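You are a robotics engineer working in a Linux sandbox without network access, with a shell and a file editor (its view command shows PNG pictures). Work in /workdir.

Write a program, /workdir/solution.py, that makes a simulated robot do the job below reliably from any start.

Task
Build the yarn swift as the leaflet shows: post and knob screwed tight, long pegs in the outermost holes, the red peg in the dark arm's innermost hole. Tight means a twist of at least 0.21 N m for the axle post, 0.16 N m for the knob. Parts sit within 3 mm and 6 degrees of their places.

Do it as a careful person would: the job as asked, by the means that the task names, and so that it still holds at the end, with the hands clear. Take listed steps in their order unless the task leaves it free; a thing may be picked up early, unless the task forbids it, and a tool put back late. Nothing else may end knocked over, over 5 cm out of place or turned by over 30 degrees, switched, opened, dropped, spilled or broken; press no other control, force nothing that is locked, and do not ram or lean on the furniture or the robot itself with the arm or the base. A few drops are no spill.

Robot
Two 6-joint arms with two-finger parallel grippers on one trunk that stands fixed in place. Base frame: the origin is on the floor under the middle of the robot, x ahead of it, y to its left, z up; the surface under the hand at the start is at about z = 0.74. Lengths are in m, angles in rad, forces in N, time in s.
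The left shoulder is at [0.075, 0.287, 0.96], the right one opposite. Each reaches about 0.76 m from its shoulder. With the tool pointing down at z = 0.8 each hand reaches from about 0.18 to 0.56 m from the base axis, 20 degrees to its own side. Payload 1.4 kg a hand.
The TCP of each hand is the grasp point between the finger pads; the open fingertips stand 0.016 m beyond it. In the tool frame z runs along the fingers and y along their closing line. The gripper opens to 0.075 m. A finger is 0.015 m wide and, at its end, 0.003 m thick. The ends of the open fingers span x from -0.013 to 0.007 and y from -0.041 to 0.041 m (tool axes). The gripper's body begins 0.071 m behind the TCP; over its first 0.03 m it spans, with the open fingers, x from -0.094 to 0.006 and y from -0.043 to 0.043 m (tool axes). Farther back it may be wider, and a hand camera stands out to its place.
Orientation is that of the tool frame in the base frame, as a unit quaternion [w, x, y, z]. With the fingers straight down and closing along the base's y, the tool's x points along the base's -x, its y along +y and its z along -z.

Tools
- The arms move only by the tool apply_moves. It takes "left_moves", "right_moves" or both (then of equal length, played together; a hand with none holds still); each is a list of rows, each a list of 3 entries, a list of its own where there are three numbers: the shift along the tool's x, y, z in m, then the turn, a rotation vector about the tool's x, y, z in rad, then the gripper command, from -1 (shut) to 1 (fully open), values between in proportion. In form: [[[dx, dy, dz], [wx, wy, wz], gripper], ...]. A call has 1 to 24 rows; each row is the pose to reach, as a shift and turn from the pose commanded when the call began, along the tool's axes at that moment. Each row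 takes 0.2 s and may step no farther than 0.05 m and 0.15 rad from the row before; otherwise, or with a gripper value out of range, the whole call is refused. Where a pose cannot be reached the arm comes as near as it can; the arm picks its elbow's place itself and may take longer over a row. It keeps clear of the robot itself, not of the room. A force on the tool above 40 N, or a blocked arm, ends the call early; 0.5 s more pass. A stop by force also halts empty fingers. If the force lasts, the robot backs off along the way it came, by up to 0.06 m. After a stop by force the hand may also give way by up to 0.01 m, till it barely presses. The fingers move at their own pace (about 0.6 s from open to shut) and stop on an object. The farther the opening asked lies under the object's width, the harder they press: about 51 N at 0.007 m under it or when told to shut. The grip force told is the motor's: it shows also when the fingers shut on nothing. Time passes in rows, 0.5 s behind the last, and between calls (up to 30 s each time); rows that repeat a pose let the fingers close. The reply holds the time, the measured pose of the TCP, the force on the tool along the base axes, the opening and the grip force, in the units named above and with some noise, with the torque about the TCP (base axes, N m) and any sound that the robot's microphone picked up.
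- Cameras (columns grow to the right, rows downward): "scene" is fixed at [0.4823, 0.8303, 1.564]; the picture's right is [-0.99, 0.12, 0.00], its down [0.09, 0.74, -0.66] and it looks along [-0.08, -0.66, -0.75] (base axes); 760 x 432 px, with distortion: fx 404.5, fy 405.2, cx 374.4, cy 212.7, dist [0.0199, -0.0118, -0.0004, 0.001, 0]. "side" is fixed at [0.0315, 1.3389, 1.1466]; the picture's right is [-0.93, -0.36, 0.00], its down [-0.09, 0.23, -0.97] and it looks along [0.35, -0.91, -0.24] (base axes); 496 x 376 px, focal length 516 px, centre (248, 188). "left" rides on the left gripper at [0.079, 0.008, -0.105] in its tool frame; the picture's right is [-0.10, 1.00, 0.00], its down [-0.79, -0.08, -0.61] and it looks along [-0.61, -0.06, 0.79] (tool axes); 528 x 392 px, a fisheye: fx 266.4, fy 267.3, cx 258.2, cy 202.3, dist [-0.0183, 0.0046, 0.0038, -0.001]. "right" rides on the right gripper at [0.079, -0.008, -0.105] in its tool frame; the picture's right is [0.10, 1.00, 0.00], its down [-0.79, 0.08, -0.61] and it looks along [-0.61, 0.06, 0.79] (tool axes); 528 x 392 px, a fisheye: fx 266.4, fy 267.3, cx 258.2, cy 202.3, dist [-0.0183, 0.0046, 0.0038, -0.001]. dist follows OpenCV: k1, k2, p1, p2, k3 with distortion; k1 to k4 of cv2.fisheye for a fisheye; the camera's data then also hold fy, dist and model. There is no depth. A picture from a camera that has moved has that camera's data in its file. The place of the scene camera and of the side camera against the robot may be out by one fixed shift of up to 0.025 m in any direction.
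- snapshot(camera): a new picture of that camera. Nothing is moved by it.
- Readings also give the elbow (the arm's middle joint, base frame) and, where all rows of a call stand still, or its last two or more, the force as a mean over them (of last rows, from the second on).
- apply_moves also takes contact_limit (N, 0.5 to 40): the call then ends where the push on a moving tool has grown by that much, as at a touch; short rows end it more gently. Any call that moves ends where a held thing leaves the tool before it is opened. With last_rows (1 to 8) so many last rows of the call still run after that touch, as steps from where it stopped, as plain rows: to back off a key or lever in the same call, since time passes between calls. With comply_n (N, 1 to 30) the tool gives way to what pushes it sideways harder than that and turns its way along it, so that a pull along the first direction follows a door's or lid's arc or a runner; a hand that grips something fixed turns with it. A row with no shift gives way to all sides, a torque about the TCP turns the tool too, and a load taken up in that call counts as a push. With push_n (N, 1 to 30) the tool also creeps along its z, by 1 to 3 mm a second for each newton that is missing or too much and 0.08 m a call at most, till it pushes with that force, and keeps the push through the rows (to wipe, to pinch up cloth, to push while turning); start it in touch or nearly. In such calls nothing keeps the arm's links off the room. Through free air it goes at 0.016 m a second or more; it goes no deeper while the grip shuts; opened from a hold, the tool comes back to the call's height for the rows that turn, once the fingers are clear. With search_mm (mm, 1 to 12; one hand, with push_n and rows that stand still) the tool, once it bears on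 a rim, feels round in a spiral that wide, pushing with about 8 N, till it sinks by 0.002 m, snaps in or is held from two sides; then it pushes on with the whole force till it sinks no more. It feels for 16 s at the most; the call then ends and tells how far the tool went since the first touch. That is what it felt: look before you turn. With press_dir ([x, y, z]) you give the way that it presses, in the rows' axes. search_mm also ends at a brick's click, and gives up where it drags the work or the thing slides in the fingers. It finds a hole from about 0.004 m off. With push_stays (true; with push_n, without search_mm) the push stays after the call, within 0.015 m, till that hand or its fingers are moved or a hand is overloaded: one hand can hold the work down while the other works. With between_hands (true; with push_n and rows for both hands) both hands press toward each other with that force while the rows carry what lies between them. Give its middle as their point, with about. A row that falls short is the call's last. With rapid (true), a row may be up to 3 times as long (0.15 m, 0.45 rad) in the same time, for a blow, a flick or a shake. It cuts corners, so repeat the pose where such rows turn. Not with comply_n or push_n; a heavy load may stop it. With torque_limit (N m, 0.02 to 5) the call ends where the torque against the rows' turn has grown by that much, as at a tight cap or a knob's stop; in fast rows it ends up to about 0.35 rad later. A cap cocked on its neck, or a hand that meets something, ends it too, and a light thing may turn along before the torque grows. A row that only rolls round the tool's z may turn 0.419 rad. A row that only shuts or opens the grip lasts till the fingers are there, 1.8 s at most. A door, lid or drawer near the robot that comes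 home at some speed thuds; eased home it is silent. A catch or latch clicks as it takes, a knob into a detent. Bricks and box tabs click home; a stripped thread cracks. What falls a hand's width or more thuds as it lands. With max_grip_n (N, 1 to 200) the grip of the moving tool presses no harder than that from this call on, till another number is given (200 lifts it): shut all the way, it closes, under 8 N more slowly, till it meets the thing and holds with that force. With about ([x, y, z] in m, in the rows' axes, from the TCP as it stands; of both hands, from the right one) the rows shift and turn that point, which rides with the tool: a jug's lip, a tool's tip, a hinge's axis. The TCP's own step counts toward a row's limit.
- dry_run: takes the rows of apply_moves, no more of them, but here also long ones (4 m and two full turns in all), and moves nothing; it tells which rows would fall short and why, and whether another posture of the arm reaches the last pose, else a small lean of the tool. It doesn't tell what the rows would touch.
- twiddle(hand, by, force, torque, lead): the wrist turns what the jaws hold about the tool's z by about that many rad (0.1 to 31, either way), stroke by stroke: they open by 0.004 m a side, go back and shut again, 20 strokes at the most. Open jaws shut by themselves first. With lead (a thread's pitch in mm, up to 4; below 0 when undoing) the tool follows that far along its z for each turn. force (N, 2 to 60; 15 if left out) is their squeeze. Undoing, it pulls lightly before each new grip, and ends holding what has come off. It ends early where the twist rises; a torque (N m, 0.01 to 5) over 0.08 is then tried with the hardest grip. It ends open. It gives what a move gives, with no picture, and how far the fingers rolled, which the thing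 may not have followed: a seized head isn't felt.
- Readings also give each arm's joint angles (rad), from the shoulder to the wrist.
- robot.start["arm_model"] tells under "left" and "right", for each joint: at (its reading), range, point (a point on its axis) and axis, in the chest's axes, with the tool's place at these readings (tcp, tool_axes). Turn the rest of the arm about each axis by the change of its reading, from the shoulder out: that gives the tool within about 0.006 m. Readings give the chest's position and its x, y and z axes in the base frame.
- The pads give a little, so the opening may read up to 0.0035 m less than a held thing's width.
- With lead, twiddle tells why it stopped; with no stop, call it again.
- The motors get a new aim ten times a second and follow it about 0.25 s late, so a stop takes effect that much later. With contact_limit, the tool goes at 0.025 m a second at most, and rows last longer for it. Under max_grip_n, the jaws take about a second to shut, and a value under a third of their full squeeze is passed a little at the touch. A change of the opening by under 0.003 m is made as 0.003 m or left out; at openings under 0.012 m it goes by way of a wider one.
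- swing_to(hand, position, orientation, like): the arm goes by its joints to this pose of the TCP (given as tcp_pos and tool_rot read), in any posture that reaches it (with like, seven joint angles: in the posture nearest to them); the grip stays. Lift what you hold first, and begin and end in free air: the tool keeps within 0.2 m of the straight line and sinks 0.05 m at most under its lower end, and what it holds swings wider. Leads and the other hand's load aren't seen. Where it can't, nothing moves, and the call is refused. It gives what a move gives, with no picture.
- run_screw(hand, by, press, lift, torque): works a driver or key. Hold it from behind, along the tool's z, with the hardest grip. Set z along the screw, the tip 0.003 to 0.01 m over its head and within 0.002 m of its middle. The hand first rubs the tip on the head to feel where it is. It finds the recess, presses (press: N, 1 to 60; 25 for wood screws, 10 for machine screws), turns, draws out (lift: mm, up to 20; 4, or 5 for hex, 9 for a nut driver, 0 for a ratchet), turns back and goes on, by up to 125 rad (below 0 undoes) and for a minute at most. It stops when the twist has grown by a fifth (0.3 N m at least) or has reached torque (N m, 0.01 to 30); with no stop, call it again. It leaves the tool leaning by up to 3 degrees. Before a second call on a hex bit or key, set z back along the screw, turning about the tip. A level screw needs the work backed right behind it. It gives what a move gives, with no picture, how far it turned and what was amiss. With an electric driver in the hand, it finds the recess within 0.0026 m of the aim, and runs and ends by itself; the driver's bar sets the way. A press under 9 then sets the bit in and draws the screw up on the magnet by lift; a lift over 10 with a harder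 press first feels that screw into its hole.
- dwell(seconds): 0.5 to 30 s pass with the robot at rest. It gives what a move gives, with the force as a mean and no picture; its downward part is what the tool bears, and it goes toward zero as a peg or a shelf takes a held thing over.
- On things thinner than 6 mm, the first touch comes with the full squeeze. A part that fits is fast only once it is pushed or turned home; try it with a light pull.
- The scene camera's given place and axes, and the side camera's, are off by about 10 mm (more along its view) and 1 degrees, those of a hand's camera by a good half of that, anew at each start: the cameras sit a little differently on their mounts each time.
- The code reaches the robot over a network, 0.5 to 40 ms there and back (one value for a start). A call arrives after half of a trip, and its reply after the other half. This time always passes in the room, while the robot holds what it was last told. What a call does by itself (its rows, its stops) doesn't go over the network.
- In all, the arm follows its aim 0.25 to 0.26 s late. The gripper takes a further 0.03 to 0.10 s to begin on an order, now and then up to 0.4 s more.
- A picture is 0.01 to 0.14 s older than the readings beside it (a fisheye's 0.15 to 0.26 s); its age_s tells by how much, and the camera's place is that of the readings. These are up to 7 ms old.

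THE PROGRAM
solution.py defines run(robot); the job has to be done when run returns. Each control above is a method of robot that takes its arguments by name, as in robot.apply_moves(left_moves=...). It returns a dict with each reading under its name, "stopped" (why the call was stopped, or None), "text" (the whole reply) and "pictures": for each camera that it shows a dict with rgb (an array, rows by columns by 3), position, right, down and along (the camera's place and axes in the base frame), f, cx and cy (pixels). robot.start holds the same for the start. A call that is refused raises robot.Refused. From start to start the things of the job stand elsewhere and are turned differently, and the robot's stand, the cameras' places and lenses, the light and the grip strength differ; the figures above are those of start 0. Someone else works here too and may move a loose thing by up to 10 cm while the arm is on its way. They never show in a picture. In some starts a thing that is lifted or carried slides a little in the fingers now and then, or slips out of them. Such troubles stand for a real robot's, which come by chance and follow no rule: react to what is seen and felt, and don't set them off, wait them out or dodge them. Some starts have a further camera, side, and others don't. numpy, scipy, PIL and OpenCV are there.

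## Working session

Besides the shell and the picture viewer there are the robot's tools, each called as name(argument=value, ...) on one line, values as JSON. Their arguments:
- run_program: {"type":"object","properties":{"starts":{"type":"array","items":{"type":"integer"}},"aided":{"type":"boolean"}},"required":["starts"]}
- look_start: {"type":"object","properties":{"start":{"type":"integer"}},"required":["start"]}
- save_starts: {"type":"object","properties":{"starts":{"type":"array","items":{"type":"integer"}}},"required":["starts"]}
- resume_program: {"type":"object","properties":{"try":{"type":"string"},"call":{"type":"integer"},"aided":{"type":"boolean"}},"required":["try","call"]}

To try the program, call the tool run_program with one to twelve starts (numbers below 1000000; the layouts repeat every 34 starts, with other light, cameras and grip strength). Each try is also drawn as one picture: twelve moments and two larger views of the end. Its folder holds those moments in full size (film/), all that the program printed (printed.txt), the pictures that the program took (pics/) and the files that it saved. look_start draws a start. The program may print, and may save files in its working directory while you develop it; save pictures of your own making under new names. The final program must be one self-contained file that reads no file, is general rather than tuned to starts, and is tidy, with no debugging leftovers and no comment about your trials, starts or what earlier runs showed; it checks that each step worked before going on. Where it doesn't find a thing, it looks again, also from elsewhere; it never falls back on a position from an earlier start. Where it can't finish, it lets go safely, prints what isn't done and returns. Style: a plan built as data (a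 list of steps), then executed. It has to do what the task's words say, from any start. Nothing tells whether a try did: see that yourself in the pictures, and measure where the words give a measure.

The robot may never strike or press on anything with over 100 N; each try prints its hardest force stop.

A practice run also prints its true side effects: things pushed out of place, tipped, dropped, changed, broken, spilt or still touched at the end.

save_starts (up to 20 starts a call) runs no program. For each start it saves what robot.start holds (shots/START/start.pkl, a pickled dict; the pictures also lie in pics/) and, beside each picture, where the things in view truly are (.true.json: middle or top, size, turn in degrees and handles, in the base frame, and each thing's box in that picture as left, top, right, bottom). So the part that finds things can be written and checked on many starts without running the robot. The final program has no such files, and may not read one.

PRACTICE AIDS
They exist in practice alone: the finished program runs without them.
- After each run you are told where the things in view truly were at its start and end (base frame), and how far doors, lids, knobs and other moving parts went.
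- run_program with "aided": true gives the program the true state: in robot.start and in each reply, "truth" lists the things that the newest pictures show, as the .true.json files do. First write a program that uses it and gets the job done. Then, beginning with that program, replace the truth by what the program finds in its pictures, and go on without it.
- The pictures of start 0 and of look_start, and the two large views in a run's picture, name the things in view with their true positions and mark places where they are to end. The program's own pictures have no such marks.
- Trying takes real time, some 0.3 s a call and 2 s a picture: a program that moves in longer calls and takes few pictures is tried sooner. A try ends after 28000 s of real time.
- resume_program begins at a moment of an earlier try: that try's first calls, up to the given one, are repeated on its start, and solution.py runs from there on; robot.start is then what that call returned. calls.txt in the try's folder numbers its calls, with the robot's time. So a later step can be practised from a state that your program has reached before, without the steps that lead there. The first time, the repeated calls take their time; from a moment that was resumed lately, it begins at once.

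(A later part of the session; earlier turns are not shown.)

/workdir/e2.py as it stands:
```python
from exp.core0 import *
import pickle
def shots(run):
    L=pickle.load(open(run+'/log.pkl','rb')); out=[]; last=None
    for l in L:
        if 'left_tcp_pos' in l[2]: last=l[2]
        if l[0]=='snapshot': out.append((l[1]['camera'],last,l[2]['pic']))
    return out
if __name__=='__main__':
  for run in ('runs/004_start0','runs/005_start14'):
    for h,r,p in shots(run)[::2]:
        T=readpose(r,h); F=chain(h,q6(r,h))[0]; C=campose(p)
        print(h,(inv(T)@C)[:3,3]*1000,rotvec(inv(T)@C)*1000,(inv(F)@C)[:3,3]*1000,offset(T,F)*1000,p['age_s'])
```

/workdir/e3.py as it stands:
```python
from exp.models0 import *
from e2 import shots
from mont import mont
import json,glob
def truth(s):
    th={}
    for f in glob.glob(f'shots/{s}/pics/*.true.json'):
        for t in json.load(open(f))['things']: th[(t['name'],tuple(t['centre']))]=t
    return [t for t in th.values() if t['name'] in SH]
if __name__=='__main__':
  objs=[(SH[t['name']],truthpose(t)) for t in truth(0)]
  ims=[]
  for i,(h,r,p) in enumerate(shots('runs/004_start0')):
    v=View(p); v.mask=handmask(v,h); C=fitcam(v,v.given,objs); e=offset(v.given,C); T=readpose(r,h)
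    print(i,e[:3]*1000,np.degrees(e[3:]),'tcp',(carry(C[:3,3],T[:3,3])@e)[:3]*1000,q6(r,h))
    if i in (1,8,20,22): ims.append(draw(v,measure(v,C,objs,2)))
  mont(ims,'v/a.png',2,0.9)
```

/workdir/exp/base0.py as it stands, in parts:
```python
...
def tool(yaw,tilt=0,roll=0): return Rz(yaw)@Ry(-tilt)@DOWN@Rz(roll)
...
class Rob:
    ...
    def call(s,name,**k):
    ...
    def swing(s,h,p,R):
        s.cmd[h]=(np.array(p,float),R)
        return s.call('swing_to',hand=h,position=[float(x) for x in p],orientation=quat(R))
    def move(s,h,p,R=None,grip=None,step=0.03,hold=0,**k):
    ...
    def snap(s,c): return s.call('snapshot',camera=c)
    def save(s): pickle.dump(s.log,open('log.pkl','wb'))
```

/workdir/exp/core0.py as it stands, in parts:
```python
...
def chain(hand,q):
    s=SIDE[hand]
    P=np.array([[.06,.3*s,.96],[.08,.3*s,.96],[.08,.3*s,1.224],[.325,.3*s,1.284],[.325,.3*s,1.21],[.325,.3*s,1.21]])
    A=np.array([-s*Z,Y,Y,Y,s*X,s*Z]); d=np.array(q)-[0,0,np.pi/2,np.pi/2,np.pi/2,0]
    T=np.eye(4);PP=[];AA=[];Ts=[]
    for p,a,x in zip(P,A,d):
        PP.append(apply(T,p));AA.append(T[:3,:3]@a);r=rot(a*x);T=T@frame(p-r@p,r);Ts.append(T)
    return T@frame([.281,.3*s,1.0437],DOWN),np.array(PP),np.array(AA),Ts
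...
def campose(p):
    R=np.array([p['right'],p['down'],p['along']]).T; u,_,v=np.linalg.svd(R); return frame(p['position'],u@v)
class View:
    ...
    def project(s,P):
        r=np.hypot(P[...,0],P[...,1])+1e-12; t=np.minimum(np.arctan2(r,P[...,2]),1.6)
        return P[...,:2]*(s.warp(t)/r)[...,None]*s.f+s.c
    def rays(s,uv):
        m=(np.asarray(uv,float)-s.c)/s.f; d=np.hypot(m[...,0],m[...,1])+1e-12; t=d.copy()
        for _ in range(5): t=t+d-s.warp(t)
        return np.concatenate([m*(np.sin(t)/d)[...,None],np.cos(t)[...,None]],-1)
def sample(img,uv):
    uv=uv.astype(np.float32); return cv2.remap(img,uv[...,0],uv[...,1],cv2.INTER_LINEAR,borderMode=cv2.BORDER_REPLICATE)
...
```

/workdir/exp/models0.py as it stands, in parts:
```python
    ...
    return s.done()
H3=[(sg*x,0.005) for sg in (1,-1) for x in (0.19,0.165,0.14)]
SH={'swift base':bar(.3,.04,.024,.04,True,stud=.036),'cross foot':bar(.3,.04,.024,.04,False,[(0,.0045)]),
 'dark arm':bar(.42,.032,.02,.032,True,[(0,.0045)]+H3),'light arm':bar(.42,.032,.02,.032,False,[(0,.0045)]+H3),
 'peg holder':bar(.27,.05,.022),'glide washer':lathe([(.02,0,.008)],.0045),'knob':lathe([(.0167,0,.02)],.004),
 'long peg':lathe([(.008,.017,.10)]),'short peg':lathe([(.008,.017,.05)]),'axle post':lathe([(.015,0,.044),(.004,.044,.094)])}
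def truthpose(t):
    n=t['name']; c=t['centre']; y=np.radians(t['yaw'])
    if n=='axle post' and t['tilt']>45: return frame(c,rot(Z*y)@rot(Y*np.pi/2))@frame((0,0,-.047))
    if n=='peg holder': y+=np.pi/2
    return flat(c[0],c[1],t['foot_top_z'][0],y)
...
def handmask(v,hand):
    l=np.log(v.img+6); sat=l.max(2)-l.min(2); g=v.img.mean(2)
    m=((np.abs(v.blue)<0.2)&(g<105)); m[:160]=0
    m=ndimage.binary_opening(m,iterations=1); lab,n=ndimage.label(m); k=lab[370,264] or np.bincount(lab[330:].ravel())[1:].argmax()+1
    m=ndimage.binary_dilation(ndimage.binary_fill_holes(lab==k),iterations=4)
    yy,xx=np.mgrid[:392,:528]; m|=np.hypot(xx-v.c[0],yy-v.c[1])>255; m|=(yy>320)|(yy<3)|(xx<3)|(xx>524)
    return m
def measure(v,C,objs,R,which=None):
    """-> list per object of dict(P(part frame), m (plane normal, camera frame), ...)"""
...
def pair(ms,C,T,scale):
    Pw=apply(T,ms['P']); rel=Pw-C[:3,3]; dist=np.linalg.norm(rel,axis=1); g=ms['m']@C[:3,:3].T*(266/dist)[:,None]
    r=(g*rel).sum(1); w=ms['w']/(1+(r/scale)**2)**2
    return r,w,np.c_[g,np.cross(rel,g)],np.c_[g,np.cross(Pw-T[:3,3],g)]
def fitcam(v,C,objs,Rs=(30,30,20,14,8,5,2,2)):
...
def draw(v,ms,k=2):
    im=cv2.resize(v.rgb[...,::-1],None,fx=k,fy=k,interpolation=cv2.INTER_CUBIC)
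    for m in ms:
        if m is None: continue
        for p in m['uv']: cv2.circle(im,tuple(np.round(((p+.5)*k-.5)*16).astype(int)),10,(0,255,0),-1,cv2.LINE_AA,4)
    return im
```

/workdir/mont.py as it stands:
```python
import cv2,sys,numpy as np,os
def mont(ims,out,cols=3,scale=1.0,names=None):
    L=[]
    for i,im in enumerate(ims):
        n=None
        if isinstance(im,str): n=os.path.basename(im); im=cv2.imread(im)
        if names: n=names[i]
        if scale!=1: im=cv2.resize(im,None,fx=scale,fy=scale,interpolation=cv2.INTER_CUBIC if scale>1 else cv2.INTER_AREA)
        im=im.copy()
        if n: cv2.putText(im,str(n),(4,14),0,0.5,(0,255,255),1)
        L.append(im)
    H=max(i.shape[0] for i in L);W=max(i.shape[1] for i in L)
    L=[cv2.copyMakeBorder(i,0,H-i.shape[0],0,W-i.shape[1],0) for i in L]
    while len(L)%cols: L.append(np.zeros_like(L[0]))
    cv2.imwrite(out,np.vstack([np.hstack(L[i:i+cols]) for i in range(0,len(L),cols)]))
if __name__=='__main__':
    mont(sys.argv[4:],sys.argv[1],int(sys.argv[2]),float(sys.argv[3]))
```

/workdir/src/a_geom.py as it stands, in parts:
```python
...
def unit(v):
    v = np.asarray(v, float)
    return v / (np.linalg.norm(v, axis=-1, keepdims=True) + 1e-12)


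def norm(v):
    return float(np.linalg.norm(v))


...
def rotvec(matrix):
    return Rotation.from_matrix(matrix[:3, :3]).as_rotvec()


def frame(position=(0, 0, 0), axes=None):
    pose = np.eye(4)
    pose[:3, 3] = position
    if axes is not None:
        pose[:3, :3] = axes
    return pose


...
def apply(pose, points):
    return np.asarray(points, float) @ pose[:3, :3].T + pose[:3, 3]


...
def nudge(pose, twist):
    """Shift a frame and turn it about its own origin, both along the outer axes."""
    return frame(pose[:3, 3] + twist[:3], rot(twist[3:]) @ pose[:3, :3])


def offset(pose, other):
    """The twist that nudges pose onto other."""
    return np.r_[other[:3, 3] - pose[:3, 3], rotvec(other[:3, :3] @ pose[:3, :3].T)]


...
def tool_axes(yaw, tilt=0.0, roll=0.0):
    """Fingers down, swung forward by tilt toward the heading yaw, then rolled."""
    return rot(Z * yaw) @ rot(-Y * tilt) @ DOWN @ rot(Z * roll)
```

View /workdir/v/a.png

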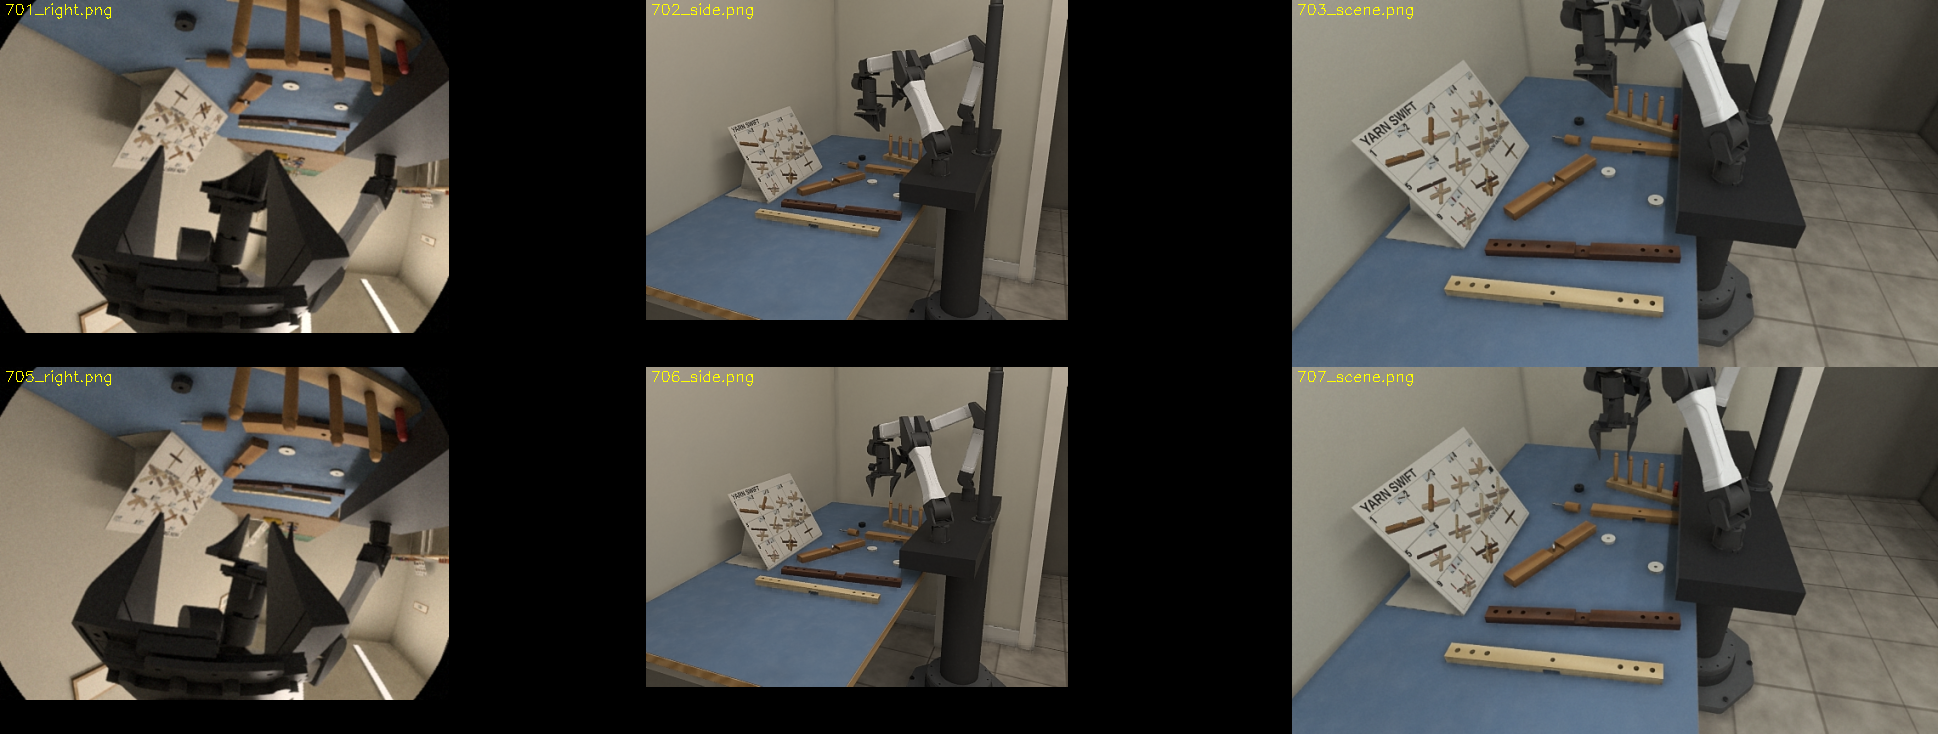

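```bash
cd /workdir; cat > solution.py <<'E'
import sys,re; sys.path.insert(0,'/workdir')
from exp.base0 import *
from exp.core0 import *
def go(b,h,T):
    p0,R0=b.cmd[h]; q0=ik(h,frame(p0,R0)); q1=ik(h,T)
    for n in range(1,40):
        Ts=[chain(h,q0+(q1-q0)*i/n)[0] for i in range(n+1)]; Ts[0]=frame(p0,R0); Ts[-1]=T
        if all(norm(offset(a,c)[:3])<.045 and norm(offset(a,c)[3:])<.145 for a,c in zip(Ts,Ts[1:])): break
    if n>23 or min(t[2,3] for t in Ts)<min(T[2,3],p0[2])-.01: return False
    rows=[[(R0.T@(t[:3,3]-p0)).tolist(),rotvec(R0.T@t[:3,:3]).tolist(),1] for t in Ts[1:]+Ts[-1:]]
    if 'every' not in b.r.dry_run(**{h+'_moves':rows})['text']: return False
    b.cmd[h]=(T[:3,3].copy(),T[:3,:3].copy()); r=b.call('apply_moves',**{h+'_moves':rows})
    if r['stopped']: raise RuntimeError(r['stopped'])
    return True
def run(robot):
    b=Rob(robot); rng=np.random.default_rng(int(robot.start['left_tcp_pos'][0]*1e4))
    try:
        b.swing('right',[0.3,-0.33,0.97],tool(0))
        for h in SIDE:
            s=SIDE[h]
            b.swing(h,[0.3,0.3*s,0.94],tool(0,-0.15))
            for g in (1,0.5,0,-0.5,-1,1):
                b.move(h,b.cmd[h][0],grip=g,hold=1); b.snap(h)
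            n=0
            while n<36:
                if h=='left': p=np.array([rng.uniform(.27,.56),rng.uniform(.1,.5),rng.uniform(.81,.95)])
                else: p=np.array([rng.uniform(.27,.58),rng.uniform(-.28,.05),rng.uniform(.90,.95)])
                a=math.atan2(p[1]-.3*s,p[0]-.06)
                T=frame(p,tool_axes(a+rng.uniform(-.6,.6),rng.uniform(-.2,.6),rng.uniform(-1.6,1.6)*(rng.random()<.6))); q=ik(h,T)
                if q is None or (q<LO+.05).any() or (q>HI-.05).any(): continue
                if go(b,h,T):
                    b.snap(h); n+=1
                    if n%6==0:
                        for j in (0,4,5):
                            for sg in (1,-1):
                                q2=q.copy(); q2[j]+=sg*.03
                                if go(b,h,chain(h,q2)[0]): b.snap(h)
            b.swing(h,[0.3,0.4 if s>0 else -.3,0.97],tool(0))
    finally: b.save()
E
```

```text
(no output)
```

run_program(starts=[0,2,7], aided=true)

```text
start 0: the program ran to its end; ended at 268 s after 461 calls; force stops 0; side effects: none; picture: runs/008_start0/film.png
truly, at the start (base frame, m): swift base middle [0.398, 0.281, 0.758], turned -166.0 degrees; cross foot middle [0.247, 0.044, 0.752], turned 91.0 degrees; glide washer middle [0.589, 0.14, 0.744], turned 98.0 degrees; glide washer middle [0.385, -0.408, 0.744], turned 55.0 degrees; dark arm middle [0.505, 0.394, 0.75], turned 4.0 degrees; light arm middle [0.489, 0.517, 0.75], turned 16.0 degrees; long peg middle [0.466, -0.202, 0.803], turned -73.0 degrees; long peg middle [0.519, -0.185, 0.803], turned -73.0 degrees; long peg middle [0.571, -0.169, 0.803], turned -73.0 degrees; long peg middle [0.624, -0.153, 0.803], turned -73.0 degrees; short peg middle [0.414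, -0.218, 0.779], turned -73.0 degrees; axle post middle [0.399, -0.309, 0.755], turned -166.0 degrees; knob middle [0.343, 0.161, 0.75], turned 155.0 degrees; peg holder middle [0.519, -0.185, 0.751], turned -73.0 degrees
truly, at the end (base frame, m): swift base middle [0.398, 0.281, 0.758], turned -166.0 degrees; cross foot middle [0.247, 0.044, 0.752], turned 91.0 degrees; glide washer middle [0.589, 0.14, 0.744], turned 98.0 degrees; glide washer middle [0.385, -0.408, 0.744], turned 55.0 degrees; dark arm middle [0.505, 0.394, 0.75], turned 4.0 degrees; light arm middle [0.489, 0.517, 0.75], turned 16.0 degrees; long peg middle [0.466, -0.202, 0.803], turned -73.0 degrees; long peg middle [0.519, -0.185, 0.803], turned -73.0 degrees; long peg middle [0.571, -0.169, 0.803], turned -73.0 degrees; long peg middle [0.624, -0.153, 0.803], turned -73.0 degrees; short peg middle [0.414, -0.218, 0.779], turned -73.0 degrees; axle post middle [0.399, -0.309, 0.755], turned -166.0 degrees; knob middle [0.343, 0.161, 0.75], turned 155.0 degrees; peg holder middle [0.519, -0.185, 0.751], turned -73.0 degrees

start 2: the program ran to its end; ended at 253 s after 461 calls; force stops 0; side effects: none; picture: runs/008_start2/film.png
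truly, at the start (base frame, m): swift base middle [0.468, 0.167, 0.758], turned 12.0 degrees; cross foot middle [0.528, -0.098, 0.752], turned 9.0 degrees; glide washer middle [0.574, 0.035, 0.744], turned -46.0 degrees; glide washer middle [0.326, -0.102, 0.744], turned -20.0 degrees; dark arm middle [0.457, 0.311, 0.75], turned -8.0 degrees; light arm middle [0.567, 0.491, 0.75], turned -158.0 degrees; long peg middle [0.386, -0.271, 0.803], turned -104.0 degrees; long peg middle [0.439, -0.284, 0.803], turned -104.0 degrees; long peg middle [0.493, -0.297, 0.803], turned -104.0 degrees; long peg middle [0.546, -0.31, 0.803], turned -104.0 degrees; short peg middle [0.333, -0.258, 0.779], turned -104.0 degrees; axle post middle [0.305, -0.326, 0.755], turned -53.0 degrees; knob middle [0.375, 0.007, 0.75], turned 175.0 degrees; peg holder middle [0.439, -0.284, 0.751], turned -104.0 degrees
truly, at the end (base frame, m): swift base middle [0.468, 0.167, 0.758], turned 12.0 degrees; cross foot middle [0.528, -0.098, 0.752], turned 9.0 degrees; glide washer middle [0.574, 0.035, 0.744], turned -46.0 degrees; glide washer middle [0.326, -0.102, 0.744], turned -20.0 degrees; dark arm middle [0.457, 0.311, 0.75], turned -8.0 degrees; light arm middle [0.567, 0.491, 0.75], turned -158.0 degrees; long peg middle [0.386, -0.271, 0.803], turned -104.0 degrees; long peg middle [0.439, -0.284, 0.803], turned -104.0 degrees; long peg middle [0.493, -0.297, 0.803], turned -104.0 degrees; long peg middle [0.546, -0.31, 0.803], turned -104.0 degrees; short peg middle [0.333, -0.258, 0.779], turned -104.0 degrees; axle post middle [0.305, -0.326, 0.755], turned -53.0 degrees; knob middle [0.375, 0.007, 0.75], turned 175.0 degrees; peg holder middle [0.439, -0.284, 0.751], turned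 -104.0 degrees

start 7: the program ran to its end; ended at 267 s after 461 calls; force stops 0; side effects: none; picture: runs/008_start7/film.png
truly, at the start (base frame, m): swift base middle [0.505, 0.073, 0.758], turned 92.0 degrees; cross foot middle [0.451, -0.149, 0.752], turned 1.0 degrees; glide washer middle [0.645, -0.235, 0.744], turned -16.0 degrees; glide washer middle [0.453, -0.348, 0.744], turned -4.0 degrees; dark arm middle [0.518, 0.288, 0.75], turned -4.0 degrees; light arm middle [0.596, 0.432, 0.75], turned -8.0 degrees; long peg middle [0.386, -0.269, 0.803], turned -88.0 degrees; long peg middle [0.441, -0.267, 0.803], turned -88.0 degrees; long peg middle [0.496, -0.266, 0.803], turned -88.0 degrees; long peg middle [0.551, -0.264, 0.803], turned -88.0 degrees; short peg middle [0.331, -0.27, 0.779], turned -88.0 degrees; axle post middle [0.398, -0.004, 0.755], turned 37.0 degrees; knob middle [0.581, 0.03, 0.75], turned 50.0 degrees; peg holder middle [0.441, -0.267, 0.751], turned -88.0 degrees
truly, at the end (base frame, m): swift base middle [0.505, 0.073, 0.758], turned 92.0 degrees; cross foot middle [0.451, -0.149, 0.752], turned 1.0 degrees; glide washer middle [0.645, -0.235, 0.744], turned -16.0 degrees; glide washer middle [0.453, -0.348, 0.744], turned -4.0 degrees; dark arm middle [0.518, 0.288, 0.75], turned -4.0 degrees; light arm middle [0.596, 0.432, 0.75], turned -8.0 degrees; long peg middle [0.386, -0.269, 0.803], turned -88.0 degrees; long peg middle [0.441, -0.267, 0.803], turned -88.0 degrees; long peg middle [0.496, -0.266, 0.803], turned -88.0 degrees; long peg middle [0.551, -0.264, 0.803], turned -88.0 degrees; short peg middle [0.331, -0.27, 0.779], turned -88.0 degrees; axle post middle [0.398, -0.004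, 0.755], turned 37.0 degrees; knob middle [0.581, 0.03, 0.75], turned 50.0 degrees; peg holder middle [0.441, -0.267, 0.751], turned -88.0 degrees
```

```bash
cd /workdir; sed -i 's/for x in (0.19,0.165,0.14)/for x in (0.19,0.16,0.13)/' exp/models0.py; cat > e5.py <<'E'
from exp.models0 import *
from e2 import shots
from e3 import truth
import pickle,sys,os,collections
def ba(s,run):
    th=truth(s); objs=[(SH[t['name']],truthpose(t)) for t in th]; O0=[o[1] for o in objs]
    S=shots(run); V=[];C=[]
    cache=f'v/ba{s}.pkl'; old=pickle.load(open(cache,'rb')) if os.path.exists(cache) else None
    for i,(h,r,p) in enumerate(S):
        v=View(p); v.mask=handmask(v,h); V.append(v); C.append(old['C'][i] if old else fitcam(v,v.given,objs)); v.blue=v.blue.astype(np.float32)
    if old: objs=[(o[0],T) for o,T in zip(objs,old['O'])]
    n=len(objs)
    for R in (2.5,2,1.5):
        MS=[measure(v,c,objs,R) for v,c in zip(V,C)]
        for it in range(4):
            H=np.zeros((6*n,6*n)); b=np.zeros(6*n); keep=[]
            for k in range(n):
                W=np.diag(np.array([1/.0003,1/.0003,1e6,1e6,1e6,1/.005])**2)*20; H[6*k:6*k+6,6*k:6*k+6]+=W; b[6*k:6*k+6]+=W@offset(objs[k][1],O0[k])
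            for v,c,ms in zip(V,C,MS):
                A=np.diag([1/.01**2]*3+[1/.05**2]*3); a=A@offset(c,v.given); B=np.zeros((6,6*n))
                for k,m in enumerate(ms):
                    if m is None: continue
                    r,w,Jc,Jo=pair(m,c,objs[k][1],0.8); w=w*10; sl=slice(6*k,6*k+6)
                    A+=Jc.T@(Jc*w[:,None]); a+=Jc.T@(w*r); B[:,sl]-=Jc.T@(Jo*w[:,None]); H[sl,sl]+=Jo.T@(Jo*w[:,None]); b[sl]-=Jo.T@(w*r)
                Ai=np.linalg.inv(A); H-=B.T@Ai@B; b-=B.T@Ai@a; keep.append((Ai,a,B))
            x=np.linalg.solve(H,b); objs=[(o[0],nudge(o[1],x[6*k:6*k+6])) for k,o in enumerate(objs)]
            C=[nudge(c,Ai@(a-B@x)) for c,(Ai,a,B) in zip(C,keep)]
    st=collections.defaultdict(list); Q=[]
    for v,c,ms in zip(V,C,MS):
        rr=[];tot=0
        for k,m in enumerate(ms):
            if m is None: continue
            r,w,Jc,Jo=pair(m,c,objs[k][1],0.8); rr+=list(r); tot+=len(m['uv'])
            d=np.linalg.norm(apply(objs[k][1],m['P'])-c[:3,3],axis=1)
            for g,x,dd,sil in zip(m['G'],r,d,m['S']):
                if dd<0.22: st[(th[k]['name'],g,sil)].append((-x*dd/266*1000,-x))
        Q.append(((np.abs(rr)<.6).sum()/max(tot,1),tot))
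    pickle.dump(dict(C=C,O=[o[1] for o in objs],Q=Q,cov=[k[0] for k in keep],S=[(h,r,campose(p)) for h,r,p in S]),open(cache,'wb'))
    for t,o,o0 in zip(th,objs,O0): print(t['name'],offset(o0,o[1])[[0,1,5]]*[1000,1000,57.3],end=';')
    print('\nquality',np.percentile([q[0] for q in Q],[0,5,25,50,75]))
    last=None
    for k in sorted(st):
        if len(st[k])>150:
            if k[0]!=last: print('\n'+k[0],end=': '); last=k[0]
            a=np.array(st[k]); print(f"{k[1]}{'S' if k[2] else 'c'} {np.median(a[:,0]):.2f}",end=', ')
    print()
s=int(sys.argv[1]); ba(s,f'runs/008_start{s}')
E
export OMP_NUM_THREADS=1 OPENBLAS_NUM_THREADS=1; time (python3 e5.py 0 > v/o0 & python3 e5.py 2 > v/o2; wait; python3 e5.py 7 >v/o7); cat v/o0 v/o2 v/o7
```

```text
swift base [ 0.176 -0.236  0.02 ];cross foot [-0.183  0.38  -0.062];glide washer [0.865 0.297 0.   ];glide washer [-0.083  0.223 -0.   ];dark arm [-0.295  0.397  0.123];light arm [-0.484  0.428  0.207];long peg [0.307 0.146 0.   ];long peg [-0.098 -0.55   0.   ];long peg [ 0.297 -0.18   0.   ];long peg [-0.072  0.177  0.   ];short peg [-0.112 -0.278  0.   ];axle post [-0.439 -0.347  0.505];knob [0.379 0.12  0.   ];peg holder [-0.238 -0.569  0.341];
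quality [0.177 0.234 0.825 0.867 0.897]

dark arm: side0S -0.06, side6c 0.03, side6S -0.01, 
light arm: side6S 0.05, 
long peg: flank0S -0.06, 
swift base: side0S -0.36, side2c -0.02, side2S -0.13, side4S -0.24, side6S -0.11, 
swift base [-0.296  0.009 -0.379];cross foot [ 0.377 -0.398  0.423];glide washer [-0.087 -0.045 -0.   ];glide washer [-0.291  0.16  -0.   ];dark arm [0.073 0.337 0.149];light arm [-0.016  0.182 -0.269];long peg [-0.002  0.229 -0.   ];long peg [0.275 0.076 0.   ];long peg [-0.238 -0.134  0.   ];long peg [ 0.057 -0.324  0.   ];short peg [-0.255  0.237 -0.   ];axle post [0.071 0.394 0.228];knob [ 0.112 -0.758 -0.   ];peg holder [0.245 0.05  0.146];
quality [0.653 0.71  0.794 0.836 0.87 ]

dark arm: hole-0.130c -0.02, hole-0.160c 0.02, hole-0.190c -0.03, side0S -0.22, side6c 0.17, side6S -0.01, 
light arm: side6S 0.03, 
long peg: flank0S -0.07, top0S 0.09, 
swift base: side0S -0.26, side6c 0.03, side6S -0.05, 
swift base [0.23  0.035 0.36 ];cross foot [-0.382  0.158 -0.475];glide washer [-0.32  -0.129  0.   ];glide washer [ 0.003 -0.344 -0.   ];dark arm [ 0.379 -0.012  0.404];light arm [-0.478  0.496 -0.5  ];long peg [0.19  0.328 0.   ];long peg [ 0.066 -0.181 -0.   ];long peg [0.078 0.246 0.   ];long peg [ 0.023 -0.157  0.   ];short peg [ 0.232 -0.308 -0.   ];axle post [-0.208  0.434 -0.39 ];knob [ 0.209 -0.411  0.   ];peg holder [-0.037 -0.14  -0.386];
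quality [0.548 0.699 0.785 0.832 0.869]

dark arm: hole-0.130c -0.03, hole-0.160c -0.00, hole-0.190c -0.03, side0S -0.09, side6c 0.08, side6S 0.01, 
light arm: hole-0.190c -0.06, side0S -0.02, side6c 0.10, side6S 0.14, x7c 0.08, 
long peg: flank0S -0.03, top0S 0.07, 
swift base: side0S -0.30, side2c 0.11, side2S -0.05, 
real	1m14.955s
user	1m46.539s
sys	0m2.840s
```

```bash
cd /workdir; cat > e6.py <<'E'
from exp.core0 import *
import pickle
from scipy.optimize import least_squares
def nominal(h):
    s=SIDE[h]; R=rot([-0.4964,-0.5476,1.6013] if s>0 else [-0.5335,-0.4841,1.4150]); return frame([.0793,.008*s,-.105],R)
def torque(h,q):
    T,P,A,Ts=chain(h,q); s=SIDE[h]
    coms=[(1,1.2,[.08,.3*s,1.09]),(2,1.0,[.2,.3*s,1.28]),(3,.45,[.35,.3*s,1.25]),(4,.4,[.325,.3*s,1.19]),(5,.6,[.32,.3*s,1.13])]
    tau=np.zeros(6)
    for j,m,c in coms:
        c=apply(Ts[j],c)
        for i in range(j+1): tau[i]+=A[i]@np.cross(c-P[i],-Z*9.81*m)
    return tau
def data(s,h):
    d=pickle.load(open(f'v/ba{s}.pkl','rb')); out=[]
    for (hh,r,g),C,Q,cov in zip(d['S'],d['C'],d['Q'],d['cov']):
        if hh==h: out.append((q6(r,h),C,Q[0]>.65 and np.sqrt(np.diag(cov)[3:].max())<.002,cov))
    return out
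def jac(h,q):
    T,P,A,_=chain(h,q); return T,np.r_[np.cross(A,T[:3,3]-P).T,A.T]
if __name__=='__main__':
  for s in (0,2,7):
    for h in SIDE:
        D=[d for d in data(s,h) if d[2]]; taus=[torque(h,d[0]) for d in D]
        def model(x,q,tau):
            dq=np.r_[x[:5],0]+np.r_[0,x[5:9],0]*tau
            return frame(x[15:18],rot(x[18:21]))@chain(h,q+dq)[0]@nudge(nominal(h),x[9:15])
        def res(x): return np.r_[np.concatenate([offset(model(x,d[0],t),d[1])*([1000]*3+[200]*3) for d,t in zip(D,taus)]),x[15:]*1e4]
        r=least_squares(res,np.zeros(21),loss='soft_l1'); x=r.x
        E=res(x)[:-6].reshape(-1,6)
        print(s,h,len(D),'off',np.degrees(x[:5]),'k',np.degrees(x[5:9]),'mount',x[9:12]*1000,np.degrees(x[12:15]),'rms',E.std(0)*([1]*3+[57.3/200]*3))
        if s==0 and h=='left' or s==7 and h=='right':
            for d,t in list(zip(D,taus))[:28]:
                Tt=d[1]@inv(nudge(nominal(h),x[9:15])); T,J=jac(h,d[0]); print(d[0],np.round(np.degrees(np.linalg.solve(J,offset(T,Tt))),2),np.round(t[1:],2))
E
python3 e6.py
```

```text
0 left 78 off [ 0.428  0.232 -0.883  1.228  1.267] k [-0.002  0.17   0.713 -0.226] mount [ 4.088 -2.071 -4.876] [-0.186 -0.894  0.571] rms [1.784 1.319 0.83  0.376 0.579 0.149]
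[0.    0.199 1.803 1.286 1.574 0.003] [ 0.71  1.48 -1.72  1.42  1.25  0.14] [ 6.25  4.69 -0.13 -0.    0.  ]
[0.002 0.199 1.803 1.286 1.574 0.003] [ 0.57  1.54 -1.72  1.44  1.23  0.11] [ 6.25  4.69 -0.13 -0.    0.  ]
[0.002 0.199 1.803 1.286 1.574 0.003] [ 0.59  1.48 -1.64  1.4   1.24  0.13] [ 6.25  4.69 -0.13 -0.    0.  ]
[0.002 0.199 1.803 1.286 1.574 0.003] [ 0.57  1.49 -1.65  1.41  1.23  0.12] [ 6.25  4.69 -0.13 -0.    0.  ]
[0.002 0.199 1.803 1.286 1.574 0.003] [ 0.57  1.49 -1.65  1.42  1.23  0.11] [ 6.25  4.69 -0.13 -0.    0.  ]
[0.003 0.199 1.803 1.286 1.574 0.003] [ 0.54  1.44 -1.59  1.38  1.25  0.14] [ 6.25  4.69 -0.13 -0.    0.  ]
[-0.222  0.463  1.56   1.283  1.506  0.36 ] [ 0.81  1.43 -2.02  1.93  1.12  0.07] [ 8.17  4.66 -0.15  0.05 -0.  ]
[-0.412  0.103  2.187  0.429  1.588  0.045] [ 1.12  1.24 -1.15  1.73  1.31  0.91] [ 5.9   5.09  0.66 -0.01 -0.  ]
[-0.232  0.068  2.299  0.473  1.682  0.37 ] [ 0.79  1.37 -1.42  1.74  1.31  0.47] [ 5.3   4.77  0.5  -0.05 -0.  ]
[-0.023  0.881  1.234  1.038  1.573  0.192] [ 0.3   2.05 -3.51  3.05  1.23 -0.03] [10.86  4.78  0.07  0.    0.  ]
[-0.264  0.578  1.227  1.307  1.557 -0.091] [ 0.75  1.62 -2.38  2.38  1.2   0.25] [ 9.29  4.98  0.12  0.   -0.  ]
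[ 0.166  0.346  1.84   0.761  1.724 -0.609] [ 0.12  1.47 -1.9   2.04  1.14  0.07] [ 7.65  4.98  0.36 -0.1   0.01]
[ 0.201  0.342  1.847  0.754  1.728 -0.609] [ 0.25  1.53 -1.85  1.96  1.4  -0.21] [ 7.62  4.98  0.36 -0.1   0.01]
[ 0.145  0.34   1.848  0.752  1.728 -0.611] [ 0.6   1.56 -1.85  2.13  1.37 -0.16] [ 7.61  4.98  0.37 -0.1   0.01]
[ 0.175  0.339  1.845  0.757  1.759 -0.607] [-0.17  1.59 -1.91  2.34  0.9  -0.39] [ 7.6   4.99  0.37 -0.12  0.01]
[ 0.175  0.34   1.845  0.761  1.705 -0.609] [ 0.26  1.54 -1.88  2.01  1.42 -0.14] [ 7.61  4.98  0.36 -0.09  0.01]
[ 0.175  0.34   1.845  0.759  1.726 -0.583] [ 0.26  1.49 -1.86  2.09  1.35 -0.18] [ 7.61  4.98  0.36 -0.1   0.01]
[ 0.171  0.339  1.845  0.759  1.728 -0.635] [ 0.48  1.54 -1.87  2.02  1.46 -0.09] [ 7.6   4.98  0.36 -0.1   0.01]
[-0.154  0.065  2.033  0.859  1.658  0.401] [ 1.05  1.46 -1.32  1.62  1.36  0.38] [ 5.59  5.08  0.34 -0.04  0.  ]
[0.382 0.375 1.761 0.635 1.59  0.688] [-0.02  1.62 -2.01  2.31  1.75 -0.62] [ 8.17  5.29  0.6   0.01 -0.01]
[-0.435  0.403  1.686  0.737  1.405 -0.473] [ 1.01  1.02 -1.24  1.76  1.28  0.59] [8.35 5.27 0.52 0.07 0.  ]
[-0.169  0.431  1.677  1.075  1.571 -1.466] [ 0.52  1.26 -1.66  1.65  0.86  0.22] [ 8.06  4.77  0.05 -0.03 -0.  ]
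[-0.208  0.454  1.621  0.838  1.676 -0.499] [ 0.83  1.36 -1.8   2.24  1.05  0.14] [ 8.62  5.16  0.4  -0.07  0.01]
[-0.475  0.197  1.854  0.71   1.576  0.948] [ 1.18  1.12 -1.03  1.83  1.51  0.51] [ 6.94  5.4   0.62  0.02 -0.01]
[-0.456  0.195  1.855  0.709  1.567  0.949] [ 0.97  1.15 -1.04  1.89  1.58  0.6 ] [ 6.93  5.4   0.62  0.02 -0.01]
[-0.506  0.195  1.855  0.714  1.569  0.951] [ 1.25  1.   -0.9   1.82  1.42  0.59] [ 6.92  5.4   0.61  0.02 -0.01]
[-0.482  0.195  1.857  0.712  1.597  0.956] [ 0.92  1.04 -1.08  1.92  1.33  0.53] [ 6.92  5.39  0.61  0.01 -0.01]
[-0.476  0.197  1.85   0.714  1.545  0.956] [ 0.9   1.02 -0.93  1.84  1.49  0.59] [ 6.94  5.4   0.62  0.04 -0.01]
0 right 55 off [-0.24  -0.689  2.654 -4.806 -1.392] k [ 0.081 -0.263  0.597  0.611] mount [  1.722  -6.761 -10.147] [-0.077 -0.822 -1.717] rms [0.914 1.111 0.447 0.077 0.165 0.169]
2 left 78 off [-1.175 -0.083 -1.05   2.263 -2.75 ] k [0.019 0.201 0.726 0.786] mount [ 7.968 -3.808 -2.732] [-0.397  0.35  -3.94 ] rms [0.667 0.784 0.611 0.421 0.148 0.172]
2 right 78 off [ 0.107  0.153 -1.292  2.126  0.852] k [-0.003  0.268  0.543  0.514] mount [ 8.845 -5.824 -8.438] [ 0.377  0.146 -0.077] rms [0.758 0.836 0.651 0.252 0.115 0.146]
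7 left 77 off [ 0.22  -0.608  0.536 -0.615  0.441] k [ 0.042 -0.043  0.676  1.784] mount [-3.235  2.454  2.826] [-0.767 -0.041  0.678] rms [0.526 0.726 0.745 0.271 0.128 0.188]
7 right 75 off [-0.003 -0.4    0.395 -1.448 -0.726] k [ 0.045 -0.045  0.788  0.732] mount [ -4.781 -10.615  11.108] [ 0.193  0.019 -3.816] rms [0.625 0.77  0.417 0.137 0.121 0.169]
[-0.005  0.194  1.808  1.29   1.569 -0.009] [-0.04 -1.6   1.44 -1.78 -0.84  0.1 ] [ 6.21  4.69 -0.13  0.   -0.  ]
[-0.003  0.194  1.808  1.29   1.569 -0.009] [-0.1  -1.47  1.34 -1.73 -0.86  0.08] [ 6.21  4.69 -0.13  0.   -0.  ]
[-0.005  0.194  1.808  1.29   1.569 -0.005] [ 0.03 -1.5   1.27 -1.62 -0.83  0.06] [ 6.21  4.69 -0.13  0.   -0.  ]
[-0.003  0.194  1.808  1.29   1.569 -0.005] [-0.06 -1.51  1.35 -1.73 -0.85  0.05] [ 6.21  4.69 -0.13  0.   -0.  ]
[-0.003  0.194  1.808  1.29   1.569 -0.005] [-0.02 -1.54  1.41 -1.81 -0.84  0.08] [ 6.21  4.69 -0.13  0.   -0.  ]
[-0.003  0.194  1.808  1.29   1.569 -0.005] [-0.05 -1.56  1.37 -1.74 -0.84  0.06] [ 6.21  4.69 -0.13  0.   -0.  ]
[0.414 0.616 1.171 0.948 1.855 0.578] [ 0.14 -1.33  1.94 -1.56 -0.64  0.22] [10.04  5.49  0.64 -0.13 -0.  ]
[ 0.785  0.738  1.131  1.422  1.571 -1.056] [ 0.46 -0.77  1.23 -1.97 -0.51  0.59] [10.05  4.75 -0.12 -0.03 -0.  ]
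[ 0.419 -0.326  2.377  0.604  1.515  1.414] [ 0.9  -1.84  1.05 -0.65 -0.14  0.43] [ 3.02  5.54  0.76  0.05 -0.01]
[0.492 0.056 1.955 0.826 1.538 0.84 ] [ 0.25 -1.44  1.28 -1.42 -0.44  0.48] [ 5.77  5.33  0.51  0.04 -0.01]
[ 0.59   0.744  0.941  1.136  1.492 -0.237] [ 0.35 -1.46  2.18 -1.8  -0.19  0.32] [10.65  5.32  0.53  0.03  0.  ]
[0.447 0.257 1.735 1.332 1.52  0.202] [ 0.64 -0.91  0.89 -1.73 -0.77  0.48] [ 6.65  4.65 -0.18  0.03 -0.  ]
[0.466 0.251 1.745 1.33  1.518 0.202] [ 0.43 -1.09  1.12 -1.75 -0.64  0.67] [ 6.6   4.64 -0.18  0.03 -0.  ]
[0.414 0.253 1.744 1.33  1.518 0.204] [ 0.66 -1.18  1.12 -1.7  -0.63  0.58] [ 6.61  4.64 -0.18  0.03 -0.  ]
[0.436 0.253 1.745 1.33  1.545 0.204] [ 0.41 -1.18  1.05 -1.7  -0.78  0.62] [ 6.61  4.64 -0.18  0.02  0.  ]
[0.438 0.253 1.745 1.33  1.496 0.202] [ 0.39 -1.11  0.96 -1.64 -0.58  0.57] [ 6.61  4.64 -0.18  0.05 -0.  ]
[0.438 0.253 1.745 1.33  1.515 0.223] [ 0.42 -1.11  1.02 -1.64 -0.71  0.59] [ 6.61  4.64 -0.18  0.04 -0.  ]
[0.438 0.246 1.756 1.326 1.518 0.176] [ 0.39 -1.2   1.07 -1.73 -0.7   0.57] [ 6.56  4.64 -0.18  0.03 -0.  ]
[0.422 0.209 1.974 0.506 1.873 1.939] [ 0.31 -1.38  1.43 -0.95 -0.57  0.33] [ 6.98  5.35  0.72 -0.12 -0.01]
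[0.236 0.77  1.004 1.042 1.717 0.339] [ 0.22 -2.1   3.43 -2.45 -0.79  0.04] [10.86  5.38  0.53 -0.07  0.  ]
[ 0.674  0.522  1.375  1.311  1.573 -1.155] [ 0.46 -0.9   1.16 -1.74 -0.56  0.64] [ 8.8   4.87  0.   -0.03 -0.  ]
[ 0.651 -0.077  2.1    0.639  1.859  0.494] [ 0.91 -0.99  0.53 -0.37 -0.44  0.4 ] [ 4.92  5.53  0.72 -0.13  0.  ]
[ 0.679 -0.082  2.103  0.639  1.862  0.501] [ 0.73 -1.19  0.88 -0.73 -0.3   0.56] [ 4.89  5.53  0.73 -0.13  0.  ]
[ 0.625 -0.08   2.103  0.639  1.862  0.503] [ 1.02 -1.28  0.82 -0.65 -0.3   0.6 ] [ 4.9   5.53  0.72 -0.13  0.  ]
[ 0.651 -0.084  2.107  0.637  1.892  0.506] [ 0.73 -1.15  0.82 -0.68 -0.34  0.57] [ 4.87  5.53  0.72 -0.14  0.  ]
[ 0.653 -0.084  2.107  0.637  1.841  0.506] [ 0.62 -1.19  0.84 -0.7  -0.27  0.52] [ 4.87  5.53  0.73 -0.12 -0.  ]
[ 0.648 -0.084  2.107  0.635  1.854  0.527] [ 0.9  -1.23  0.9  -0.69 -0.34  0.54] [ 4.88  5.54  0.73 -0.12 -0.  ]
[ 0.648 -0.084  2.107  0.635  1.859  0.476] [ 0.88 -1.17  0.83 -0.61 -0.32  0.61] [ 4.87  5.54  0.73 -0.13  0.  ]
```

```bash
cd /workdir; cat > e7.py <<'E'
from exp.models0 import *
from e2 import shots
from e6 import nominal
import pickle
from mont import mont
# vertices of left hand's fingers (x, |y|-g/2, z)
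d=pickle.load(open('shots/0/start.pkl','rb')); v=View(d['pictures']['left'])
M0=nudge(nominal('left'),np.array([4,-2,-4,0,0,0])*1e-3)
px={-1:[(403,560),(388,160),(374,104),(356,104),(295,210),(85,448),(66,498)],1:[(878,470),(835,100),(839,56),(857,56),(935,152),(1140,340),(1214,485)]}
V={}
for sg in px:
    r=v.rays(np.array(px[sg])/3.5+[90,150]-.36)@M0[:3,:3].T; o=M0[:3,3]; L=[]
    for i,x in enumerate(r):
        t=(sg*.0375-o[1])/x[1] if i<3 else ((.016-o[2])/x[2] if i==3 else (.005-o[0])/x[0])
        p=o+t*x; L.append([p[0],sg*p[1]-.0375,p[2]])
    V[sg]=np.array(L); print(V[sg]*1000)
X0=np.array([V[-1],V[1]])
X0[:,:3]=[[-.06,0,-.055],[-.008,0,.008],[-.002,0,.016]]; X0[:,3]=[-.002,.003,.016]
cams=[]
for s in range(34):
    d=pickle.load(open(f'shots/{s}/start.pkl','rb'))
    for h in SIDE:
        L=[(View(d['pictures'][h]),.075)]
        if s in (0,2,7): L+=[(View(p),r[h+'_finger_gap']) for hh,r,p in [x for x in shots(f'runs/008_start{s}') if x[0]==h][:6]]
        cams.append([h,L,nominal(h),s])
def pts(h,g):
    A=[];
    for f in (0,1):
        sg=(2*f-1)*SIDE[h]
        for i in range(6):
            n=[24,4,2,8,20,7][i]
            for t in (np.arange(n)+.5)/n: A.append((f,i,t,sg))
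    return np.array(A)
def world(Xv,A,g):
    f,i,t,sg=A[:,0].astype(int),A[:,1].astype(int),A[:,2:3],A[:,3]
    P=Xv[f,i]*(1-t)+Xv[f,i+1]*t; T=Xv[f,i+1]-Xv[f,i]; P[:,1]=sg*(P[:,1]+g/2); T[:,1]*=sg
    return P,unit(T)
def meas(v,M,Xv,A,g,R):
    P,T=world(Xv,A,g); I=inv(M); uv=v.project(apply(I,P)); t=unit(v.project(apply(I,P+T*1e-4))-uv); n=np.c_[-t[:,1],t[:,0]]*-A[:,3:4]
    ss=np.arange(-R-1.5,R+1.51,0.5); im=sample(v.img,uv[:,None]+ss[None,:,None]*n[:,None])
    l=np.log(im+6); hand=(np.abs(l[...,2]-l[...,0]+.03)<.22)&(im.mean(2)<105)
    dd=im[:,3:-1]-im[:,1:-3]; gg=np.linalg.norm(dd,axis=2)
    if R>3:
        hf=ndimage.uniform_filter1d(hand.astype(float),5,axis=1); j=np.arange(2,len(ss)-2); gg=gg**.5*np.maximum(0,hf[:,np.maximum(j-4,0)]-hf[:,np.minimum(j+4,len(ss)-1)])*10
    so=ss[2:-2]; sc=gg*np.exp(-0.5*(so/(R*0.9))**2); pk=(gg[:,1:-1]>=gg[:,:-2])&(gg[:,1:-1]>=gg[:,2:])
    j=(sc[:,1:-1]*pk).argmax(1)+1; ar=np.arange(len(j)); a,b,c=gg[ar,j-1],gg[ar,j],gg[ar,j+1]
    ok=pk[ar,j-1]&(b>8); d=so[j]+0.25*np.clip((a-c)/np.minimum(a-2*b+c,-1e-6),-1,1)
    if g<.01: ok&=A[:,1]>2
    ray=v.rays(uv+d[:,None]*n); m=unit(np.cross(ray,T@M[:3,:3]))
    return A[ok],m[ok],uv
Xv=X0.copy(); nv=Xv.size
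for stage,R in enumerate((25,25,16,10,10,6,6,4,4,2.5,2.5,2,2,2,2,2,2)):
    MS=[[meas(v,c[2],Xv,pts(c[0],g),g,R) for v,g in c[1]] for c in cams]
    for it in range(3):
        H=np.eye(nv)*(1/.01**2 if stage>3 else 1e14); b=H@(X0-Xv).ravel(); keep=[]; rs=[]
        for c,ms in zip(cams,MS):
            W=np.diag([1/.005**2]*3+[1/.01**2]*3)*(max(1,R/2)**2*10); Aa=W.copy(); a=W@offset(c[2],nominal(c[0])); B=np.zeros((6,nv)); rr=[]
            for (v,g),(A,m,_) in zip(c[1],ms):
                P,T=world(Xv,A,g); rel=P-c[2][:3,3]; G=m@c[2][:3,:3].T*(266/np.linalg.norm(rel,axis=1))[:,None]; r=(G*rel).sum(1); w=10/(1+(r/max(.7,R/2))**2)**2
                Jc=np.c_[G,np.cross(rel,G)]; Jo=np.zeros((len(r),2,7,3)); G2=G.copy(); G2[:,1]*=A[:,3]; ar=np.arange(len(r)); f,i=A[:,0].astype(int),A[:,1].astype(int)
                Jo[ar,f,i]=G2*(1-A[:,2:3]); Jo[ar,f,i+1]=G2*A[:,2:3]; Jo=Jo.reshape(len(r),-1)
                Aa+=Jc.T@(Jc*w[:,None]); a+=Jc.T@(w*r); B-=Jc.T@(Jo*w[:,None]); H+=Jo.T@(Jo*w[:,None]); b-=Jo.T@(w*r); rr+=list(r)
            Ai=np.linalg.inv(Aa); H-=B.T@Ai@B; b-=B.T@Ai@a; keep.append((Ai,a,B)); rs.append((np.abs(rr)<.5).sum()/(130*len(ms)))
        x=np.linalg.solve(H,b); Xv=Xv+x.reshape(Xv.shape)
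        for c,(Ai,a,B) in zip(cams,keep): c[2]=nudge(c[2],Ai@(a-B@x))
print(Xv*1000); print(np.round(rs,2))
E=np.array([offset(nominal(c[0]),c[2]) for c in cams])*([1000]*3+[57.3]*3); print(E.mean(0),E.std(0))
for c,e in zip(cams,E):
    if c[3] in (0,2,7): print(c[3],c[0],e)
pickle.dump((Xv,{(c[3],c[0]):c[2] for c in cams}),open('v/fingers.pkl','wb'))
mont([draw(cams[k][1][j][0],[dict(uv=MS[k][j][2])],3)[450:1050,250:1350] for k,j in ((0,1),(1,4),(9,0),(20,0))],'v/a.png',2,.8)
E
python3 e7.py
```

```text
[[-47.905   0.    -34.718]
 [ -5.773   0.     17.741]
 [  5.331   0.     18.289]
 [  7.081   2.24   16.   ]
 [  5.      7.203  -8.058]
 [  5.     25.33  -51.466]
 [  5.     25.213 -58.949]]
[[-32.404   0.    -33.027]
 [  1.368   0.     14.413]
 [ 10.104   0.     13.432]
 [  8.369   3.646  16.   ]
 [  5.     10.323  -6.079]
 [  5.     25.737 -45.287]
 [  5.     26.255 -66.657]]
[[[-79.945   4.17  -67.458]
  [-17.469  -0.126   1.028]
  [ -4.331  -0.234  15.343]
  [  7.662   0.866  17.158]
  [  6.537   7.133 -12.081]
  [  6.474  24.378 -53.282]
  [  6.115  25.152 -62.115]]

 [[-65.822   3.331 -51.743]
  [-12.784  -0.102   6.72 ]
  [  1.978  -0.083  16.722]
  [  6.479   2.204  16.794]
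  [  6.177   7.608 -11.758]
  [  5.661  23.654 -49.32 ]
  [  4.05   24.887 -66.599]]]
[0.67 0.7  0.87 0.88 0.69 0.68 0.86 0.88 0.83 0.87 0.85 0.84 0.84 0.86 0.72 0.69 0.83 0.8  0.85 0.88 0.84 0.85 0.75 0.82 0.86 0.88 0.82 0.82 0.87 0.82 0.8  0.78 0.86 0.88 0.84 0.89 0.87 0.85 0.88
 0.88 0.88 0.85 0.8  0.85 0.82 0.84 0.82 0.85 0.81 0.85 0.83 0.81 0.83 0.85 0.86 0.87 0.87 0.88 0.82 0.85 0.85 0.88 0.83 0.85 0.81 0.85 0.87 0.83]
[ 0.006 -0.56   0.013 -0.106  0.     0.034] [3.877 3.419 5.633 0.316 0.254 0.293]
0 left [ 3.301 -2.328 -4.369 -0.392 -0.776  0.618]
0 right [ 1.321 -2.724 -7.066 -0.153 -0.593  0.39 ]
2 left [ 7.215  4.428 -3.084 -0.455  0.199 -0.515]
2 right [ 9.325 -5.336 -8.863  0.227  0.108  0.323]
7 left [-3.766  0.515  3.77  -0.729  0.257 -0.093]
7 right [-4.059 -2.289 11.071  0.113  0.125  0.485]
```

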